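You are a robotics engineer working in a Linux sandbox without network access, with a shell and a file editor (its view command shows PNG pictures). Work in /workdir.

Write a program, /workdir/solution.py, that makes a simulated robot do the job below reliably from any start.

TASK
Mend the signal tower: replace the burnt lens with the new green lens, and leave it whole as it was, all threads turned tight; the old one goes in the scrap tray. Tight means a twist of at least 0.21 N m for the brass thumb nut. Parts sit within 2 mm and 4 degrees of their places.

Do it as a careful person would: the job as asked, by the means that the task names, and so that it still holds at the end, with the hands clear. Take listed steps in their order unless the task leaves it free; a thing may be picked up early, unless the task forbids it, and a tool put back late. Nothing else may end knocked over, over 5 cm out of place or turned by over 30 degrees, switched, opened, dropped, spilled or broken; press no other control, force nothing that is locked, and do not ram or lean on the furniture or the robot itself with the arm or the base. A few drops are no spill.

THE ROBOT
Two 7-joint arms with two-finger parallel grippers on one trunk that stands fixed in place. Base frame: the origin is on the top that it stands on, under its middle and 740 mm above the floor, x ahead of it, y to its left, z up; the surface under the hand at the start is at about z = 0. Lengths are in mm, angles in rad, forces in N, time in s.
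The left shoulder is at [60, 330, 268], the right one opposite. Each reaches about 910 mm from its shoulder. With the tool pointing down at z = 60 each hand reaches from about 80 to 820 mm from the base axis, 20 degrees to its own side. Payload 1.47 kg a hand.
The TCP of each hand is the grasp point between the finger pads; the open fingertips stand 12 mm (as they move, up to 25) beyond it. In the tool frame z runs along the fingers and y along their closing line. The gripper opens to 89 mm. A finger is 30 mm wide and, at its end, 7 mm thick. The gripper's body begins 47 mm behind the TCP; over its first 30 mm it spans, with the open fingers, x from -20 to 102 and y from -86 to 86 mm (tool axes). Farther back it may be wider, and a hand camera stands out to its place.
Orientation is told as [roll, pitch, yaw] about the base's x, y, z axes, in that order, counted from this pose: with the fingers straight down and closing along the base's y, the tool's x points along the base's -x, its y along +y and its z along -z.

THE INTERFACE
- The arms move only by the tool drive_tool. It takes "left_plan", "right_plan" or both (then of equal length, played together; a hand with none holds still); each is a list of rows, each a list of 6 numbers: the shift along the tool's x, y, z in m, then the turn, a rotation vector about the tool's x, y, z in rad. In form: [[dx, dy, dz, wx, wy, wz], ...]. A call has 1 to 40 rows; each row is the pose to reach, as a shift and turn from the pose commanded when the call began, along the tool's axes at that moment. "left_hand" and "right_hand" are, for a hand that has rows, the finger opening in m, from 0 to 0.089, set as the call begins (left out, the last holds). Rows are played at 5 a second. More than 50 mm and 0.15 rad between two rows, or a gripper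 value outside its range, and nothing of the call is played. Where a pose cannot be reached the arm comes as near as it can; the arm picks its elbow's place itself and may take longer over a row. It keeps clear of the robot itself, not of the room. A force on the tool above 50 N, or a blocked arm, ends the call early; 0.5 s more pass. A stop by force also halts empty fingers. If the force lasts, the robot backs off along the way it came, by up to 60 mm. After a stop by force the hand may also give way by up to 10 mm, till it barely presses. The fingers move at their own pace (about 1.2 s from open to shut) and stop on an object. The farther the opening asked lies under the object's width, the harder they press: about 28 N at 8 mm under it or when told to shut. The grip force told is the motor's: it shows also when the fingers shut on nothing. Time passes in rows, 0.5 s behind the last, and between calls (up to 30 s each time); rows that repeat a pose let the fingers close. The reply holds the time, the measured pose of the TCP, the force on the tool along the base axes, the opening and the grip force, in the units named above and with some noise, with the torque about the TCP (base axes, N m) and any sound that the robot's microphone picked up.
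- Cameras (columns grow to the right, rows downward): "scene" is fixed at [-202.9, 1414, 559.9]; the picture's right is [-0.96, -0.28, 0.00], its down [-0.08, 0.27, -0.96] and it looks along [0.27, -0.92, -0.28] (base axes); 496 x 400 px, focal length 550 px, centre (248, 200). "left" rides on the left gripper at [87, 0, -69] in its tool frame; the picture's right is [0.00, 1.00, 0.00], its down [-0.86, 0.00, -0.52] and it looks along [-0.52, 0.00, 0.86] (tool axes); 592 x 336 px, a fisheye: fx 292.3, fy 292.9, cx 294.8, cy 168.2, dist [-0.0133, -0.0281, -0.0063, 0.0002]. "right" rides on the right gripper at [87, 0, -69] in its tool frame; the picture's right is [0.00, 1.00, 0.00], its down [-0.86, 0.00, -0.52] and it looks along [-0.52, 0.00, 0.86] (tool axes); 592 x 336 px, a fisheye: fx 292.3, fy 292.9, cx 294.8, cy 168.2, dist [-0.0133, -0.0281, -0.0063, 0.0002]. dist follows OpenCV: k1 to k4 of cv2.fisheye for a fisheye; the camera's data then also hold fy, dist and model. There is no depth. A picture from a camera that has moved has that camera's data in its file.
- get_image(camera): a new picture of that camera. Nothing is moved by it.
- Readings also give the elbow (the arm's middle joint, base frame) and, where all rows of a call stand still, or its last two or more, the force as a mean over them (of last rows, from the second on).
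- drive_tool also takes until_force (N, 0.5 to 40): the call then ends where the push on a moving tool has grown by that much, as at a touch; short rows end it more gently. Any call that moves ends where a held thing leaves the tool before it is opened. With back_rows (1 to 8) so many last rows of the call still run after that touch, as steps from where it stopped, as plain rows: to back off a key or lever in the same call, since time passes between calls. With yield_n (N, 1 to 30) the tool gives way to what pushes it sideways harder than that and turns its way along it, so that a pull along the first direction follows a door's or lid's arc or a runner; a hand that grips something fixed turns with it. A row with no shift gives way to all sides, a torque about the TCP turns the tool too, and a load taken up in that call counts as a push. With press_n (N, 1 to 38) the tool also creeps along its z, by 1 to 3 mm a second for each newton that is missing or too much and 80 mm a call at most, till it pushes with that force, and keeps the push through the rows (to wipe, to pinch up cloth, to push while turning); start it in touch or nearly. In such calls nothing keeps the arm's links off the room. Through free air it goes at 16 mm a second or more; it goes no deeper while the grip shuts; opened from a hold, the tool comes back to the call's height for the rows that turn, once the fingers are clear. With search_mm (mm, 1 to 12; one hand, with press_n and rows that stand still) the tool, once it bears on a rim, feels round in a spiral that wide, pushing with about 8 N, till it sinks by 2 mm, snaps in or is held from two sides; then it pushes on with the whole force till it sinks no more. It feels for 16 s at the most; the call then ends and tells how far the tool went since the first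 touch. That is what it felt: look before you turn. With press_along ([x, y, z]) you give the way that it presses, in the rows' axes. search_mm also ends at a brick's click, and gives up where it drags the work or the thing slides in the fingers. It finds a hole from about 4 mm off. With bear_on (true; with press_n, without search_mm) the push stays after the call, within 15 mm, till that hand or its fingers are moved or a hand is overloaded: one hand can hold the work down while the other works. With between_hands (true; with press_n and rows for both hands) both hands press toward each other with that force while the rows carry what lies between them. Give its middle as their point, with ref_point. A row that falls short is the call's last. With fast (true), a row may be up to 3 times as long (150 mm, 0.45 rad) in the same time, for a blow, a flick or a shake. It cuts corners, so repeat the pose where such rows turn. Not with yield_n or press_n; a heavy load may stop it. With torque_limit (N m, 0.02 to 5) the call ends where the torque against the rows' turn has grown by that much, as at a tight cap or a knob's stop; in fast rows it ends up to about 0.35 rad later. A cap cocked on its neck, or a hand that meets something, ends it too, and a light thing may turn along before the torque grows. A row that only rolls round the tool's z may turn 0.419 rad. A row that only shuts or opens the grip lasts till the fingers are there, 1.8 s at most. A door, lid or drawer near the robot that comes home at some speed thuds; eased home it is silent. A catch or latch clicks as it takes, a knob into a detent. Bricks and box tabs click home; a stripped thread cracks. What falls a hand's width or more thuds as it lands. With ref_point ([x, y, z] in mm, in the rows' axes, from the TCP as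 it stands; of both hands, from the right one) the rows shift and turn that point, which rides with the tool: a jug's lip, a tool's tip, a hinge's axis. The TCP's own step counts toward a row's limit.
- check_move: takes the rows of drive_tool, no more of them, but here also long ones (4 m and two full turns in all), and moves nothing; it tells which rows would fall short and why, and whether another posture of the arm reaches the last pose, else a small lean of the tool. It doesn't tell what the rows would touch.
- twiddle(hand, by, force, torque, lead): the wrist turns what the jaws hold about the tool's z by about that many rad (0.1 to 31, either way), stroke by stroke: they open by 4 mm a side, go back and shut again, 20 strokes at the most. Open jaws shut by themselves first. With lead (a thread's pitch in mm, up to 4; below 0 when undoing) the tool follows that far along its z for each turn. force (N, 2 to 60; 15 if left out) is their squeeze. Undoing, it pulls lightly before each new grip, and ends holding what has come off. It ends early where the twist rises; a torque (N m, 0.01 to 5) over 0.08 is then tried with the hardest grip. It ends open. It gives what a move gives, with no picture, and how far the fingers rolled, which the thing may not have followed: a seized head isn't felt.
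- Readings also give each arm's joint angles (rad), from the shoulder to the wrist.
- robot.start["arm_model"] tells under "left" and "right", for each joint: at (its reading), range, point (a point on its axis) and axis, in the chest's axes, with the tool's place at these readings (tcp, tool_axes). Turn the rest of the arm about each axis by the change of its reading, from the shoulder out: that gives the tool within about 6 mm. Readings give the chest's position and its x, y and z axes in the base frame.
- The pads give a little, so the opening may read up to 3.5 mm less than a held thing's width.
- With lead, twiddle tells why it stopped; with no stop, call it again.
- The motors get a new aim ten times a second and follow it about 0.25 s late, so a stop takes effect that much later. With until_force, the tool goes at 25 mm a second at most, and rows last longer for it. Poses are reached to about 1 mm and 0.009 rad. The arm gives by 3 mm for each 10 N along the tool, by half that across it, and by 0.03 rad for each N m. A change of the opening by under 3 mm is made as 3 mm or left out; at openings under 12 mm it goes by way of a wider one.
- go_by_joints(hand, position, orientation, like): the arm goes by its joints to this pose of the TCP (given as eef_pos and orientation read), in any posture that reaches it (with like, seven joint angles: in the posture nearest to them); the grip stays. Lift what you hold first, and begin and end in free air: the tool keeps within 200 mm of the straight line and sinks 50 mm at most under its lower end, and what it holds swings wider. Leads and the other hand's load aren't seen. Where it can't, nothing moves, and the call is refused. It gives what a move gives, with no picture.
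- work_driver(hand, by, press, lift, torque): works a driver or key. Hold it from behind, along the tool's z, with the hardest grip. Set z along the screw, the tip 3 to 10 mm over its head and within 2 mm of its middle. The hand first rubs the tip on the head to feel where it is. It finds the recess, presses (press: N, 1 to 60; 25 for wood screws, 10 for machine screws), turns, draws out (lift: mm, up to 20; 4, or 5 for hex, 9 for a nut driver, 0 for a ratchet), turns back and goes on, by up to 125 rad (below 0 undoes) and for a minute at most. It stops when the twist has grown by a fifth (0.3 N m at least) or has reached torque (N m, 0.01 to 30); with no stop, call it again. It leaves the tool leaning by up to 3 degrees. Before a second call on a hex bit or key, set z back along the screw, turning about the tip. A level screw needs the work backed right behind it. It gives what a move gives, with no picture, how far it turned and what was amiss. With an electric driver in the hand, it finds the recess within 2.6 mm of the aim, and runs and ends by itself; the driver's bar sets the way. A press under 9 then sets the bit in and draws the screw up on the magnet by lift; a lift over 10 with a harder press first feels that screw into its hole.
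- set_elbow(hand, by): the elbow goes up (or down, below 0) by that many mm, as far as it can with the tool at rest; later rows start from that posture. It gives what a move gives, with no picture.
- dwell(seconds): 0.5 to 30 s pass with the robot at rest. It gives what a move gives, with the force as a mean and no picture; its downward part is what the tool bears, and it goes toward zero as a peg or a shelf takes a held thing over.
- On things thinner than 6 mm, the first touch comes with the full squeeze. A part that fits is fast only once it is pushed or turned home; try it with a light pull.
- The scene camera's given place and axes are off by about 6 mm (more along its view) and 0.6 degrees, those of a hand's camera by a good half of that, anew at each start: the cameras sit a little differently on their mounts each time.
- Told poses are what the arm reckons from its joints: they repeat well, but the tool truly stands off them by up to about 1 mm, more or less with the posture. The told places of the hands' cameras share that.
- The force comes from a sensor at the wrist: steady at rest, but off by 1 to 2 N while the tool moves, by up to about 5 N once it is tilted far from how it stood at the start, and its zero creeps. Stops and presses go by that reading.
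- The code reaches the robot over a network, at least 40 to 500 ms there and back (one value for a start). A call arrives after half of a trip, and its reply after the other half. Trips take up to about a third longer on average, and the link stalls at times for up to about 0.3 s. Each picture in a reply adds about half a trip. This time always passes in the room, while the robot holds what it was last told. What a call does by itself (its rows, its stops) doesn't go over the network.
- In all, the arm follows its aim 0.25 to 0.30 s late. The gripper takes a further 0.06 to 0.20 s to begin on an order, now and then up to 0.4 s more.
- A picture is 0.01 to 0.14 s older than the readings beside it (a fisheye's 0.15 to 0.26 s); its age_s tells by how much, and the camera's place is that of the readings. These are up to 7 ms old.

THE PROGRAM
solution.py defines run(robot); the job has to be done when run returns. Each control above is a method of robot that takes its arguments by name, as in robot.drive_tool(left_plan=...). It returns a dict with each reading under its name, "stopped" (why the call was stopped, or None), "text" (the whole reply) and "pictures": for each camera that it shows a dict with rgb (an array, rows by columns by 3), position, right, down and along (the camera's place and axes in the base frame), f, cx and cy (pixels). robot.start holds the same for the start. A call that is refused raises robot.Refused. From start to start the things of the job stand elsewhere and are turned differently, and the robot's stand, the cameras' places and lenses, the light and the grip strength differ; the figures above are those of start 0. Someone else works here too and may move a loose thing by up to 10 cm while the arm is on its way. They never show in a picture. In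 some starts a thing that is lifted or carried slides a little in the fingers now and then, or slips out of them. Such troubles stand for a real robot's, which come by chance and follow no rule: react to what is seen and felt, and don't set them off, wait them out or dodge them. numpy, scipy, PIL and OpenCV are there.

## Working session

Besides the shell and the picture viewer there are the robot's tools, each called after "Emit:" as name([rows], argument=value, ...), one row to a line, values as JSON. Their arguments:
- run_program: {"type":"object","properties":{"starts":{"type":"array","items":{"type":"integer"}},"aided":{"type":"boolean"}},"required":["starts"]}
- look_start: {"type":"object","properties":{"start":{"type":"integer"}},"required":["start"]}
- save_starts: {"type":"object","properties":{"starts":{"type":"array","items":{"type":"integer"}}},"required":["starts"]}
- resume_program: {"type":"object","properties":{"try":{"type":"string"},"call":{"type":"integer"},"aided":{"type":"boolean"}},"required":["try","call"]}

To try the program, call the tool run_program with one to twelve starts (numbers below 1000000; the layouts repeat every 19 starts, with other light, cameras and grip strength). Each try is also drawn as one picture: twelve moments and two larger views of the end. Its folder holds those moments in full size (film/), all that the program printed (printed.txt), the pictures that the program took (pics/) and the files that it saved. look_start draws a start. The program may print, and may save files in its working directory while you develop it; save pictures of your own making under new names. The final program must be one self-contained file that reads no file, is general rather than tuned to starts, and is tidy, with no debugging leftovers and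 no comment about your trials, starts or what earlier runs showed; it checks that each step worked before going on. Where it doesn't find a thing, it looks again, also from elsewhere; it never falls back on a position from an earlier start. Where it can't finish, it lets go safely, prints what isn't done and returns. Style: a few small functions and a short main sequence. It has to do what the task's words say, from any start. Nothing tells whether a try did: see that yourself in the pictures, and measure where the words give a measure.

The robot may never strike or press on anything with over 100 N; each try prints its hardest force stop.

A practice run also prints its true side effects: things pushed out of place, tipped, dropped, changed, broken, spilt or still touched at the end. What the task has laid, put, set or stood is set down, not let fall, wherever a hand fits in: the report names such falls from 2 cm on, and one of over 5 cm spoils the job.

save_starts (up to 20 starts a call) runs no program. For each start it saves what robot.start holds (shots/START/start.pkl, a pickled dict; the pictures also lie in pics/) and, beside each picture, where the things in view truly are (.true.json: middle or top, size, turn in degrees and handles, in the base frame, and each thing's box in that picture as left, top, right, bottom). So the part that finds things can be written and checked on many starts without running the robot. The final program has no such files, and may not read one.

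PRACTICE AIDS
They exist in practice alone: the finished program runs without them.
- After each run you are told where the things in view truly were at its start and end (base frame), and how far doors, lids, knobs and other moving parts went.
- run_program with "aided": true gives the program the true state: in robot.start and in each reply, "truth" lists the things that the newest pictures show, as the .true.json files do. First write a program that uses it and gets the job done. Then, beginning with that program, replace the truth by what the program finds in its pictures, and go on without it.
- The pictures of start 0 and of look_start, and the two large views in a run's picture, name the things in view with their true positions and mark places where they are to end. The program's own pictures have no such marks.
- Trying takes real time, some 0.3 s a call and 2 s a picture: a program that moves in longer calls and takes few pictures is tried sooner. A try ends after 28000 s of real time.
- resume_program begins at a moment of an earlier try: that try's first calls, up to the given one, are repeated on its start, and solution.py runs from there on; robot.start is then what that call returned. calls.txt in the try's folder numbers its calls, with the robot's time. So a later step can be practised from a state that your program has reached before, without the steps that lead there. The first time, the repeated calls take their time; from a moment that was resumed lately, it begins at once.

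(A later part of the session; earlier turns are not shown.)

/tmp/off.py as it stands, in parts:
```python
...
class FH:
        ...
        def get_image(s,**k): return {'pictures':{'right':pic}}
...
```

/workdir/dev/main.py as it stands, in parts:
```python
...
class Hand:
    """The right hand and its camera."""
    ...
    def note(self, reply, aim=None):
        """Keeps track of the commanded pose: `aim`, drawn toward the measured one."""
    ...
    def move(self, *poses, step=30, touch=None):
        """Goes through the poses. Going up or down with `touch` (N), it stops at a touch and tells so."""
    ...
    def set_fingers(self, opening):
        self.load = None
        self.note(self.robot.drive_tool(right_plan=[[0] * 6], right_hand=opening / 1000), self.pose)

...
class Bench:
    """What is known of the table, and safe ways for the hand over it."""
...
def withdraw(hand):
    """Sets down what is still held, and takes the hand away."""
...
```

Emit:
resume_program(try="050_start3014", call=424, aided=true)

```text
start 3014: the program ran to its end; ended at 1008 s after 33 calls; force stops 0; side effects: none; picture: runs/051_start3014/film.png
truly, at the start (base frame, mm): green lens middle [118.0, 66.0, 20.0], turned -110.0 degrees; orange lens middle [185.0, 200.0, 96.0], turned -90.0 degrees; red lens middle [185.0, 200.0, 132.0], turned -90.0 degrees; grey tower cover middle [185.0, 200.0, 157.0], turned -90.0 degrees; brass thumb nut middle [185.0, 200.0, 173.0], turned -90.0 degrees; burnt lens middle [185.0, 200.0, 60.0], turned -90.0 degrees; scrap tray top [136.0, -160.0, 4.0], turned 81.0 degrees; leaflet middle [409.0, 429.0, 133.0], turned -86.0 degrees
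truly, at the end (base frame, mm): green lens middle [185.0, 200.0, 60.0], turned -143.0 degrees; orange lens middle [186.0, 200.0, 96.0], turned -96.0 degrees; red lens middle [186.0, 200.0, 132.0], turned -91.0 degrees; grey tower cover middle [186.0, 200.0, 157.0], turned -90.0 degrees; brass thumb nut middle [185.0, 200.0, 173.0], turned -85.0 degrees; burnt lens middle [136.0, -160.0, 24.0], turned -48.0 degrees; scrap tray top [136.0, -160.0, 4.0], turned 81.0 degrees; leaflet middle [409.0, 429.0, 133.0], turned -86.0 degrees
0.000 Nm/[-84.0] deg; 0.070 Nm/[-84.0] deg; 0.060 Nm/[-84.0] deg; 0.130 Nm/[-84.0] deg; 0.110 Nm/[-84.0] deg; 0.210 Nm/[-85.0] deg; 0.100 Nm/[-85.0] deg; 0.120 Nm/[-85.0] deg; 0.160 Nm/[-85.0] deg
```

Emit:
resume_program(try="050_start3026", call=407, aided=true)

```text
start 3026: the program ran to its end; ended at 1142 s after 34 calls; force stops 0; side effects: none; picture: runs/052_start3026/film.png
truly, at the start (base frame, mm): green lens middle [115.0, -215.0, 20.0], turned 28.0 degrees; orange lens middle [135.0, 50.0, 96.0], turned -90.0 degrees; red lens middle [135.0, 50.0, 132.0], turned -90.0 degrees; grey tower cover middle [135.0, 50.0, 157.0], turned -90.0 degrees; brass thumb nut middle [135.0, 50.0, 173.0], turned -90.0 degrees; burnt lens middle [135.0, 50.0, 60.0], turned -90.0 degrees; scrap tray top [212.0, -90.0, 4.0], turned -164.0 degrees; scrap tray middle [212.0, -90.0, 18.0], turned -164.0 degrees
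truly, at the end (base frame, mm): green lens middle [135.0, 50.0, 60.0], turned -39.0 degrees; orange lens middle [136.0, 50.0, 96.0], turned -91.0 degrees; red lens middle [135.0, 51.0, 132.0], turned -92.0 degrees; grey tower cover middle [135.0, 50.0, 157.0], turned -90.0 degrees; brass thumb nut middle [135.0, 50.0, 173.0], turned 112.0 degrees; burnt lens middle [210.0, -87.0, 24.0], turned -90.0 degrees; scrap tray top [212.0, -90.0, 4.0], turned -164.0 degrees; scrap tray middle [212.0, -90.0, 18.0], turned -164.0 degrees; leaflet middle [306.0, 368.0, 133.0], turned -83.0 degrees
0.000 Nm/[112.0] deg; 0.130 Nm/[112.0] deg; 0.090 Nm/[112.0] deg; 0.110 Nm/[112.0] deg; 0.080 Nm/[112.0] deg; 0.000 Nm/[112.0] deg; 0.060 Nm/[112.0] deg; 0.080 Nm/[112.0] deg; 0.170 Nm/[112.0] deg
```

Emit:
resume_program(try="050_start3013", call=334, aided=true)

```text
start 3013: the program ran to its end; ended at 1090 s after 33 calls; force stops 0; side effects: none; picture: runs/053_start3013/film.png
truly, at the start (base frame, mm): green lens middle [327.0, 186.0, 20.0], turned 175.0 degrees; orange lens middle [185.0, 200.0, 96.0], turned -90.0 degrees; red lens middle [185.0, 200.0, 132.0], turned -90.0 degrees; grey tower cover middle [185.0, 200.0, 157.0], turned -90.0 degrees; brass thumb nut middle [185.0, 200.0, 173.0], turned -90.0 degrees; burnt lens middle [185.0, 200.0, 60.0], turned -90.0 degrees; scrap tray top [216.0, -72.0, 4.0], turned -52.0 degrees; leaflet middle [325.0, 582.0, 133.0], turned -106.0 degrees; scrap tray middle [216.0, -72.0, 18.0], turned -52.0 degrees
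truly, at the end (base frame, mm): green lens middle [185.0, 200.0, 60.0], turned 175.0 degrees; orange lens middle [185.0, 200.0, 96.0], turned -94.0 degrees; red lens middle [185.0, 200.0, 132.0], turned -90.0 degrees; grey tower cover middle [186.0, 200.0, 157.0], turned -84.0 degrees; brass thumb nut middle [185.0, 200.0, 173.0], turned -13.0 degrees; burnt lens middle [214.0, -72.0, 24.0], turned -24.0 degrees; scrap tray top [216.0, -72.0, 4.0], turned -52.0 degrees; leaflet middle [325.0, 582.0, 133.0], turned -106.0 degrees; scrap tray middle [216.0, -72.0, 18.0], turned -52.0 degrees
0.010 Nm/[-13.0] deg; 0.030 Nm/[-13.0] deg; 0.080 Nm/[-13.0] deg; 0.010 Nm/[-13.0] deg; 0.040 Nm/[-12.0] deg; 0.130 Nm/[-13.0] deg; 0.140 Nm/[-13.0] deg; 0.190 Nm/[-13.0] deg; 0.160 Nm/[-13.0] deg
```

```bash
cd /workdir && cp dev/main.py solution.py && cmp solution.py runs/050_start3013/solution.py && echo same
```

```text
same
```

```bash
cd /workdir && cat > /tmp/probe.py <<'E'


def probe(robot):
    b=Bench(Hand(robot)); h=b.hand; T=h.tcp[:2].copy()
    def yaw(): return [t['yaw'] for t in robot._r.get_image(camera='right')['truth'] if 'nut' in t['name']]
    h.set_fingers(44); h.move(np.r_[T,193,-0.5,0]); print('before',yaw())
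    for tq in (0.21,0.23,0.26,0.3):
        h.move(np.r_[T,193,-0.5,0])
        h.note(robot.twiddle(hand='right',by=2.5,force=30,lead=1,torque=tq)); print(tq,[l[:150] for l in h.reply['text'].split('\n') if 'torque asked' in l or 'slip' in l or 'twist' in l],h.reply['fingers rolled'],yaw())
    h.set_fingers(44); withdraw(h)
E
cat dev/main.py dev/trace.py /tmp/probe.py > solution.py
```

```text
(no output)
```

Emit:
resume_program(try="050_start3014", call=424, aided=true)

```text
start 3014: the program ran to its end; ended at 1040 s after 18 calls; force stops 0; side effects: none; picture: runs/054_start3014/film.png
truly, at the start (base frame, mm): green lens middle [118.0, 66.0, 20.0], turned -110.0 degrees; orange lens middle [185.0, 200.0, 96.0], turned -90.0 degrees; red lens middle [185.0, 200.0, 132.0], turned -90.0 degrees; grey tower cover middle [185.0, 200.0, 157.0], turned -90.0 degrees; brass thumb nut middle [185.0, 200.0, 173.0], turned -90.0 degrees; burnt lens middle [185.0, 200.0, 60.0], turned -90.0 degrees; scrap tray top [136.0, -160.0, 4.0], turned 81.0 degrees; leaflet middle [409.0, 429.0, 133.0], turned -86.0 degrees
truly, at the end (base frame, mm): green lens middle [185.0, 200.0, 60.0], turned -143.0 degrees; orange lens middle [186.0, 200.0, 96.0], turned -96.0 degrees; red lens middle [186.0, 200.0, 132.0], turned -91.0 degrees; grey tower cover middle [186.0, 200.0, 157.0], turned -90.0 degrees; brass thumb nut middle [185.0, 200.0, 173.0], turned -84.0 degrees; burnt lens middle [136.0, -160.0, 24.0], turned -48.0 degrees; scrap tray top [136.0, -160.0, 4.0], turned 81.0 degrees; leaflet middle [409.0, 429.0, 133.0], turned -86.0 degrees
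before [-84.0]
0.21 ['stopped: the twist at the wrist rose to the torque asked for'] 0.017 [-84.0]
0.23 ['stopped: the twist at the wrist rose to the torque asked for'] 0.017 [-84.0]
0.26 ['stopped: the twist at the wrist rose to the torque asked for'] 0.017 [-84.0]
0.3 ['stopped: the twist at the wrist rose to the torque asked for'] 0.035 [-84.0]
```

Emit:
resume_program(try="050_start3026", call=407, aided=true)

```text
start 3026: the program ran to its end; ended at 1177 s after 19 calls; force stops 0; side effects: none; picture: runs/055_start3026/film.png
truly, at the start (base frame, mm): green lens middle [115.0, -215.0, 20.0], turned 28.0 degrees; orange lens middle [135.0, 50.0, 96.0], turned -90.0 degrees; red lens middle [135.0, 50.0, 132.0], turned -90.0 degrees; grey tower cover middle [135.0, 50.0, 157.0], turned -90.0 degrees; brass thumb nut middle [135.0, 50.0, 173.0], turned -90.0 degrees; burnt lens middle [135.0, 50.0, 60.0], turned -90.0 degrees; scrap tray top [212.0, -90.0, 4.0], turned -164.0 degrees; scrap tray middle [212.0, -90.0, 18.0], turned -164.0 degrees
truly, at the end (base frame, mm): green lens middle [135.0, 50.0, 60.0], turned -39.0 degrees; orange lens middle [136.0, 50.0, 96.0], turned -91.0 degrees; red lens middle [135.0, 51.0, 132.0], turned -92.0 degrees; grey tower cover middle [135.0, 50.0, 157.0], turned -90.0 degrees; brass thumb nut middle [135.0, 50.0, 173.0], turned 112.0 degrees; burnt lens middle [210.0, -87.0, 24.0], turned -90.0 degrees; scrap tray top [212.0, -90.0, 4.0], turned -164.0 degrees; scrap tray middle [212.0, -90.0, 18.0], turned -164.0 degrees; leaflet middle [306.0, 368.0, 133.0], turned -83.0 degrees
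before [112.0]
0.21 ['stopped: the twist at the wrist rose to the torque asked for'] 0.209 [112.0]
0.23 ['stopped: the twist at the wrist rose to the torque asked for'] 0.017 [112.0]
0.26 ['stopped: the twist at the wrist rose to the torque asked for'] 0.017 [112.0]
0.3 ['stopped: the twist at the wrist rose to the torque asked for'] 0.017 [112.0]
```

Emit:
resume_program(try="050_start3013", call=334, aided=true)

```text
start 3013: the program ran to its end; ended at 1127 s after 18 calls; force stops 0; side effects: none; picture: runs/056_start3013/film.png
truly, at the start (base frame, mm): green lens middle [327.0, 186.0, 20.0], turned 175.0 degrees; orange lens middle [185.0, 200.0, 96.0], turned -90.0 degrees; red lens middle [185.0, 200.0, 132.0], turned -90.0 degrees; grey tower cover middle [185.0, 200.0, 157.0], turned -90.0 degrees; brass thumb nut middle [185.0, 200.0, 173.0], turned -90.0 degrees; burnt lens middle [185.0, 200.0, 60.0], turned -90.0 degrees; scrap tray top [216.0, -72.0, 4.0], turned -52.0 degrees; leaflet middle [325.0, 582.0, 133.0], turned -106.0 degrees; scrap tray middle [216.0, -72.0, 18.0], turned -52.0 degrees
truly, at the end (base frame, mm): green lens middle [185.0, 200.0, 60.0], turned 175.0 degrees; orange lens middle [185.0, 200.0, 96.0], turned -94.0 degrees; red lens middle [185.0, 200.0, 132.0], turned -90.0 degrees; grey tower cover middle [186.0, 200.0, 157.0], turned -84.0 degrees; brass thumb nut middle [185.0, 200.0, 173.0], turned -14.0 degrees; burnt lens middle [214.0, -72.0, 24.0], turned -24.0 degrees; scrap tray top [216.0, -72.0, 4.0], turned -52.0 degrees; leaflet middle [325.0, 582.0, 133.0], turned -106.0 degrees; scrap tray middle [216.0, -72.0, 18.0], turned -52.0 degrees
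before [-13.0]
0.21 ['stopped: the twist at the wrist rose to the torque asked for'] 0.017 [-13.0]
0.23 ['stopped: the twist at the wrist rose to the torque asked for'] 0.035 [-13.0]
0.26 [] 2.496 [-14.0]
0.3 ['stopped: the twist at the wrist rose to the torque asked for'] 0.017 [-14.0]
```

```bash
cd /workdir && cp dev/main.py solution.py && cmp solution.py runs/050_start3013/solution.py && echo same
```

```text
same
```

Emit:
run_program(starts=[4101,4102,4103,4104,4105,4106,4107,4108,4109,4110,4111,4112])

```text
start 4101: the program ran to its end; ended at 1112 s after 383 calls; force stops 0; side effects: none; picture: runs/057_start4101/film.png
truly, at the start (base frame, mm): green lens middle [12.0, -203.0, 20.0], turned 42.0 degrees; orange lens middle [185.0, 100.0, 96.0], turned -90.0 degrees; red lens middle [185.0, 100.0, 132.0], turned -90.0 degrees; grey tower cover middle [185.0, 100.0, 157.0], turned -90.0 degrees; brass thumb nut middle [185.0, 100.0, 173.0], turned -90.0 degrees; burnt lens middle [185.0, 100.0, 60.0], turned -90.0 degrees; scrap tray top [211.0, -114.0, 4.0], turned -85.0 degrees; leaflet middle [301.0, 451.0, 133.0], turned -90.0 degrees
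truly, at the end (base frame, mm): green lens middle [185.0, 100.0, 60.0], turned -82.0 degrees; orange lens middle [185.0, 100.0, 96.0], turned -95.0 degrees; red lens middle [184.0, 100.0, 132.0], turned -90.0 degrees; grey tower cover middle [185.0, 101.0, 157.0], turned -119.0 degrees; brass thumb nut middle [185.0, 100.0, 173.0], turned -172.0 degrees; burnt lens middle [213.0, -114.0, 24.0], turned -56.0 degrees; scrap tray top [211.0, -114.0, 4.0], turned -85.0 degrees; leaflet middle [301.0, 451.0, 133.0], turned -90.0 degrees; scrap tray middle [211.0, -114.0, 18.0], turned -85.0 degrees
The cover: it slipped out of the fingers; trying again.
The tower is mended.

start 4102: the program ran to its end; ended at 1077 s after 376 calls; force stops 0; side effects: none; picture: runs/057_start4102/film.png
truly, at the start (base frame, mm): green lens middle [162.0, 68.0, 20.0], turned -140.0 degrees; orange lens middle [185.0, 200.0, 96.0], turned -90.0 degrees; red lens middle [185.0, 200.0, 132.0], turned -90.0 degrees; grey tower cover middle [185.0, 200.0, 157.0], turned -90.0 degrees; brass thumb nut middle [185.0, 200.0, 173.0], turned -90.0 degrees; burnt lens middle [185.0, 200.0, 60.0], turned -90.0 degrees; scrap tray top [124.0, -99.0, 4.0], turned -82.0 degrees; leaflet middle [375.0, 552.0, 133.0], turned -94.0 degrees
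truly, at the end (base frame, mm): green lens middle [185.0, 200.0, 60.0], turned -140.0 degrees; orange lens middle [185.0, 200.0, 96.0], turned -91.0 degrees; red lens middle [185.0, 200.0, 132.0], turned -91.0 degrees; grey tower cover middle [185.0, 201.0, 157.0], turned -155.0 degrees; brass thumb nut middle [185.0, 200.0, 173.0], turned -18.0 degrees; burnt lens middle [124.0, -100.0, 24.0], turned -56.0 degrees; scrap tray top [124.0, -99.0, 4.0], turned -82.0 degrees; leaflet middle [375.0, 552.0, 133.0], turned -94.0 degrees; scrap tray middle [124.0, -99.0, 18.0], turned -82.0 degrees
The cover: the fingers did not close on it; trying again.
The tower is mended.

start 4103: the program ran to its end; ended at 979 s after 350 calls; force stops 0; side effects: none; picture: runs/057_start4103/film.png
truly, at the start (base frame, mm): green lens middle [3.0, 150.0, 20.0], turned -91.0 degrees; orange lens middle [185.0, 200.0, 96.0], turned -90.0 degrees; red lens middle [185.0, 200.0, 132.0], turned -90.0 degrees; grey tower cover middle [185.0, 200.0, 157.0], turned -90.0 degrees; brass thumb nut middle [185.0, 200.0, 173.0], turned -90.0 degrees; burnt lens middle [185.0, 200.0, 60.0], turned -90.0 degrees; scrap tray top [132.0, -49.0, 4.0], turned -96.0 degrees; leaflet middle [339.0, 535.0, 133.0], turned -84.0 degrees; scrap tray middle [132.0, -49.0, 18.0], turned -96.0 degrees
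truly, at the end (base frame, mm): green lens middle [185.0, 201.0, 60.0], turned -101.0 degrees; orange lens middle [185.0, 201.0, 96.0], turned -95.0 degrees; red lens middle [185.0, 201.0, 132.0], turned -91.0 degrees; grey tower cover middle [185.0, 201.0, 157.0], turned -98.0 degrees; brass thumb nut middle [185.0, 200.0, 173.0], turned 151.0 degrees; burnt lens middle [130.0, -48.0, 24.0], turned -68.0 degrees; scrap tray top [132.0, -49.0, 4.0], turned -96.0 degrees; leaflet middle [339.0, 535.0, 133.0], turned -84.0 degrees; scrap tray middle [132.0, -49.0, 18.0], turned -96.0 degrees
The tower is mended.

start 4104: the program ran to its end; ended at 939 s after 350 calls; force stops 0; side effects: none; picture: runs/057_start4104/film.png
truly, at the start (base frame, mm): green lens middle [60.0, 106.0, 20.0], turned -24.0 degrees; orange lens middle [185.0, 150.0, 96.0], turned -90.0 degrees; red lens middle [185.0, 150.0, 132.0], turned -90.0 degrees; grey tower cover middle [185.0, 150.0, 157.0], turned -90.0 degrees; brass thumb nut middle [185.0, 150.0, 173.0], turned -90.0 degrees; burnt lens middle [185.0, 150.0, 60.0], turned -90.0 degrees; scrap tray top [274.0, -138.0, 4.0], turned -106.0 degrees; leaflet middle [425.0, 445.0, 133.0], turned -89.0 degrees
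truly, at the end (base frame, mm): green lens middle [185.0, 150.0, 60.0], turned -11.0 degrees; orange lens middle [185.0, 150.0, 96.0], turned -90.0 degrees; red lens middle [185.0, 149.0, 132.0], turned -90.0 degrees; grey tower cover middle [186.0, 150.0, 157.0], turned -90.0 degrees; brass thumb nut middle [185.0, 150.0, 173.0], turned -62.0 degrees; burnt lens middle [273.0, -139.0, 24.0], turned -79.0 degrees; scrap tray top [274.0, -138.0, 4.0], turned -106.0 degrees; leaflet middle [425.0, 445.0, 133.0], turned -89.0 degrees; scrap tray middle [274.0, -138.0, 18.0], turned -106.0 degrees
The tower is mended.

start 4105: the program ran to its end; ended at 1012 s after 324 calls; force stops 0; side effects: none; picture: runs/057_start4105/film.png
truly, at the start (base frame, mm): green lens middle [150.0, -129.0, 20.0], turned -4.0 degrees; orange lens middle [185.0, 150.0, 96.0], turned -90.0 degrees; red lens middle [185.0, 150.0, 132.0], turned -90.0 degrees; grey tower cover middle [185.0, 150.0, 157.0], turned -90.0 degrees; brass thumb nut middle [185.0, 150.0, 173.0], turned -90.0 degrees; burnt lens middle [185.0, 150.0, 60.0], turned -90.0 degrees; scrap tray top [290.0, -143.0, 4.0], turned -99.0 degrees; leaflet middle [411.0, 466.0, 133.0], turned -88.0 degrees; scrap tray middle [290.0, -143.0, 18.0], turned -99.0 degrees
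truly, at the end (base frame, mm): green lens middle [185.0, 151.0, 60.0], turned -41.0 degrees; orange lens middle [185.0, 150.0, 96.0], turned -90.0 degrees; red lens middle [184.0, 150.0, 132.0], turned -91.0 degrees; grey tower cover middle [185.0, 150.0, 157.0], turned -91.0 degrees; brass thumb nut middle [185.0, 150.0, 173.0], turned 24.0 degrees; burnt lens middle [293.0, -144.0, 24.0], turned -67.0 degrees; scrap tray top [290.0, -143.0, 4.0], turned -99.0 degrees; leaflet middle [411.0, 466.0, 133.0], turned -88.0 degrees; scrap tray middle [290.0, -143.0, 18.0], turned -99.0 degrees
The tower is mended.

start 4106: the program ran to its end; ended at 908 s after 334 calls; force stops 0; side effects: none; picture: runs/057_start4106/film.png
truly, at the start (base frame, mm): green lens middle [297.0, 184.0, 20.0], turned 64.0 degrees; orange lens middle [185.0, 200.0, 96.0], turned -90.0 degrees; red lens middle [185.0, 200.0, 132.0], turned -90.0 degrees; grey tower cover middle [185.0, 200.0, 157.0], turned -90.0 degrees; brass thumb nut middle [185.0, 200.0, 173.0], turned -90.0 degrees; burnt lens middle [185.0, 200.0, 60.0], turned -90.0 degrees; scrap tray top [169.0, -38.0, 4.0], turned -80.0 degrees; leaflet middle [351.0, 520.0, 133.0], turned -73.0 degrees; scrap tray middle [169.0, -38.0, 18.0], turned -80.0 degrees
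truly, at the end (base frame, mm): green lens middle [185.0, 200.0, 60.0], turned 24.0 degrees; orange lens middle [185.0, 200.0, 96.0], turned -89.0 degrees; red lens middle [184.0, 200.0, 132.0], turned -90.0 degrees; grey tower cover middle [185.0, 199.0, 157.0], turned -91.0 degrees; brass thumb nut middle [185.0, 200.0, 173.0], turned -50.0 degrees; burnt lens middle [168.0, -37.0, 24.0], turned -23.0 degrees; scrap tray top [169.0, -38.0, 4.0], turned -80.0 degrees; leaflet middle [351.0, 520.0, 133.0], turned -73.0 degrees; scrap tray middle [169.0, -38.0, 18.0], turned -80.0 degrees
The tower is mended.

start 4107: the program ran to its end; ended at 891 s after 334 calls; force stops 0; side effects: none; picture: runs/057_start4107/film.png
truly, at the start (base frame, mm): green lens middle [37.0, -175.0, 20.0], turned 98.0 degrees; orange lens middle [185.0, 0.0, 96.0], turned -90.0 degrees; red lens middle [185.0, 0.0, 132.0], turned -90.0 degrees; grey tower cover middle [185.0, 0.0, 157.0], turned -90.0 degrees; brass thumb nut middle [185.0, 0.0, 173.0], turned -90.0 degrees; burnt lens middle [185.0, 0.0, 60.0], turned -90.0 degrees; scrap tray top [251.0, -191.0, 4.0], turned -106.0 degrees; scrap tray middle [251.0, -191.0, 18.0], turned -106.0 degrees
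truly, at the end (base frame, mm): green lens middle [185.0, 1.0, 60.0], turned -3.0 degrees; orange lens middle [185.0, 0.0, 96.0], turned -91.0 degrees; red lens middle [185.0, 0.0, 132.0], turned -90.0 degrees; grey tower cover middle [185.0, 0.0, 157.0], turned -91.0 degrees; brass thumb nut middle [185.0, 0.0, 173.0], turned 18.0 degrees; burnt lens middle [253.0, -192.0, 24.0], turned -79.0 degrees; scrap tray top [251.0, -191.0, 4.0], turned -106.0 degrees; scrap tray middle [251.0, -191.0, 18.0], turned -106.0 degrees; leaflet middle [335.0, 352.0, 133.0], turned -108.0 degrees
The tower is mended.

start 4108: the program ran to its end; ended at 958 s after 341 calls; force stops 0; side effects: none; picture: runs/057_start4108/film.png
truly, at the start (base frame, mm): green lens middle [25.0, -131.0, 20.0], turned -3.0 degrees; orange lens middle [185.0, 150.0, 96.0], turned -90.0 degrees; red lens middle [185.0, 150.0, 132.0], turned -90.0 degrees; grey tower cover middle [185.0, 150.0, 157.0], turned -90.0 degrees; brass thumb nut middle [185.0, 150.0, 173.0], turned -90.0 degrees; burnt lens middle [185.0, 150.0, 60.0], turned -90.0 degrees; scrap tray top [141.0, -1.0, 4.0], turned 90.0 degrees; leaflet middle [293.0, 468.0, 133.0], turned -88.0 degrees
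truly, at the end (base frame, mm): green lens middle [185.0, 150.0, 60.0], turned -83.0 degrees; orange lens middle [185.0, 150.0, 96.0], turned -92.0 degrees; red lens middle [185.0, 150.0, 132.0], turned -93.0 degrees; grey tower cover middle [185.0, 149.0, 157.0], turned -98.0 degrees; brass thumb nut middle [185.0, 150.0, 173.0], turned -171.0 degrees; burnt lens middle [139.0, 0.0, 24.0], turned -33.0 degrees; scrap tray top [141.0, -1.0, 4.0], turned 90.0 degrees; scrap tray middle [141.0, -1.0, 18.0], turned 90.0 degrees; leaflet middle [293.0, 468.0, 133.0], turned -88.0 degrees
The tower is mended.

start 4109: the program ran to its end; ended at 971 s after 351 calls; force stops 0; side effects: none; picture: runs/057_start4109/film.png
truly, at the start (base frame, mm): green lens middle [115.0, -215.0, 20.0], turned 28.0 degrees; orange lens middle [135.0, 50.0, 96.0], turned -90.0 degrees; red lens middle [135.0, 50.0, 132.0], turned -90.0 degrees; grey tower cover middle [135.0, 50.0, 157.0], turned -90.0 degrees; brass thumb nut middle [135.0, 50.0, 173.0], turned -90.0 degrees; burnt lens middle [135.0, 50.0, 60.0], turned -90.0 degrees; scrap tray top [212.0, -90.0, 4.0], turned -164.0 degrees
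truly, at the end (base frame, mm): green lens middle [134.0, 50.0, 60.0], turned -34.0 degrees; orange lens middle [135.0, 50.0, 96.0], turned -80.0 degrees; red lens middle [134.0, 50.0, 132.0], turned -90.0 degrees; grey tower cover middle [135.0, 50.0, 157.0], turned -90.0 degrees; brass thumb nut middle [135.0, 50.0, 173.0], turned -171.0 degrees; burnt lens middle [214.0, -90.0, 24.0], turned -90.0 degrees; scrap tray top [212.0, -90.0, 4.0], turned -164.0 degrees; scrap tray middle [212.0, -90.0, 18.0], turned -164.0 degrees; leaflet middle [306.0, 368.0, 133.0], turned -83.0 degrees
The tower is mended.

start 4110: the program ran to its end; ended at 1025 s after 367 calls; force stops 0; side effects: none; picture: runs/057_start4110/film.png
truly, at the start (base frame, mm): green lens middle [177.0, -246.0, 20.0], turned 12.0 degrees; orange lens middle [185.0, 0.0, 96.0], turned -90.0 degrees; red lens middle [185.0, 0.0, 132.0], turned -90.0 degrees; grey tower cover middle [185.0, 0.0, 157.0], turned -90.0 degrees; brass thumb nut middle [185.0, 0.0, 173.0], turned -90.0 degrees; burnt lens middle [185.0, 0.0, 60.0], turned -90.0 degrees; scrap tray top [293.0, -157.0, 4.0], turned -101.0 degrees; scrap tray middle [293.0, -157.0, 18.0], turned -101.0 degrees
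truly, at the end (base frame, mm): green lens middle [185.0, 0.0, 60.0], turned -45.0 degrees; orange lens middle [185.0, 0.0, 96.0], turned -91.0 degrees; red lens middle [185.0, 0.0, 132.0], turned -93.0 degrees; grey tower cover middle [185.0, 0.0, 157.0], turned -90.0 degrees; brass thumb nut middle [185.0, 0.0, 173.0], turned 124.0 degrees; burnt lens middle [295.0, -158.0, 24.0], turned -45.0 degrees; scrap tray top [293.0, -157.0, 4.0], turned -101.0 degrees; scrap tray middle [293.0, -157.0, 18.0], turned -101.0 degrees; leaflet middle [318.0, 322.0, 133.0], turned -107.0 degrees
The tower is mended.

start 4111: the program ran to its end; ended at 969 s after 378 calls; force stops 0; side effects: none; picture: runs/057_start4111/film.png
truly, at the start (base frame, mm): green lens middle [103.0, 136.0, 20.0], turned -165.0 degrees; orange lens middle [135.0, 50.0, 96.0], turned -90.0 degrees; red lens middle [135.0, 50.0, 132.0], turned -90.0 degrees; grey tower cover middle [135.0, 50.0, 157.0], turned -90.0 degrees; brass thumb nut middle [135.0, 50.0, 173.0], turned -90.0 degrees; burnt lens middle [135.0, 50.0, 60.0], turned -90.0 degrees; scrap tray top [48.0, -160.0, 4.0], turned 25.0 degrees; leaflet middle [321.0, 406.0, 133.0], turned -92.0 degrees
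truly, at the end (base frame, mm): green lens middle [135.0, 50.0, 60.0], turned -93.0 degrees; orange lens middle [135.0, 50.0, 96.0], turned -90.0 degrees; red lens middle [135.0, 50.0, 132.0], turned -90.0 degrees; grey tower cover middle [136.0, 50.0, 157.0], turned -90.0 degrees; brass thumb nut middle [135.0, 50.0, 173.0], turned -143.0 degrees; burnt lens middle [44.0, -157.0, 24.0], turned 102.0 degrees; scrap tray top [48.0, -160.0, 4.0], turned 25.0 degrees; leaflet middle [321.0, 406.0, 133.0], turned -92.0 degrees; scrap tray middle [48.0, -160.0, 18.0], turned 25.0 degrees
The tower is mended.

start 4112: the program ran to its end; ended at 899 s after 333 calls; force stops 0; side effects: none; picture: runs/057_start4112/film.png
truly, at the start (base frame, mm): green lens middle [131.0, 72.0, 20.0], turned 105.0 degrees; orange lens middle [185.0, 200.0, 96.0], turned -90.0 degrees; red lens middle [185.0, 200.0, 132.0], turned -90.0 degrees; grey tower cover middle [185.0, 200.0, 157.0], turned -90.0 degrees; brass thumb nut middle [185.0, 200.0, 173.0], turned -90.0 degrees; burnt lens middle [185.0, 200.0, 60.0], turned -90.0 degrees; scrap tray top [152.0, -109.0, 4.0], turned -150.0 degrees; leaflet middle [361.0, 550.0, 133.0], turned -105.0 degrees
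truly, at the end (base frame, mm): green lens middle [185.0, 200.0, 60.0], turned 82.0 degrees; orange lens middle [185.0, 200.0, 96.0], turned -90.0 degrees; red lens middle [185.0, 200.0, 132.0], turned -90.0 degrees; grey tower cover middle [185.0, 200.0, 157.0], turned -90.0 degrees; brass thumb nut middle [185.0, 200.0, 173.0], turned -11.0 degrees; burnt lens middle [152.0, -108.0, 24.0], turned -67.0 degrees; scrap tray top [152.0, -109.0, 4.0], turned -150.0 degrees; leaflet middle [361.0, 550.0, 133.0], turned -105.0 degrees; scrap tray middle [152.0, -109.0, 18.0], turned -150.0 degrees
The tower is mended.
```

```bash
cd /workdir && cmp solution.py runs/057_start4112/solution.py && echo identical && grep -nE "open\(|pickle|truth|import " solution.py; cat runs/05[07]_start*/printed.txt | sort | uniq -c
```

```text
identical
7:from contextlib import suppress
9:import cv2
10:import numpy as np
11:from scipy.ndimage import maximum_filter1d
12:from scipy.spatial.transform import Rotation
      1 The cover: it slipped out of the fingers; trying again.
      1 The cover: the fingers did not close on it; trying again.
      2 The nut: it slipped out of the fingers; trying again.
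      1 The orange lens: it slipped out of the fingers; trying again.
      1 The red lens: it is not where it was; trying again.
     24 The tower is mended.
```

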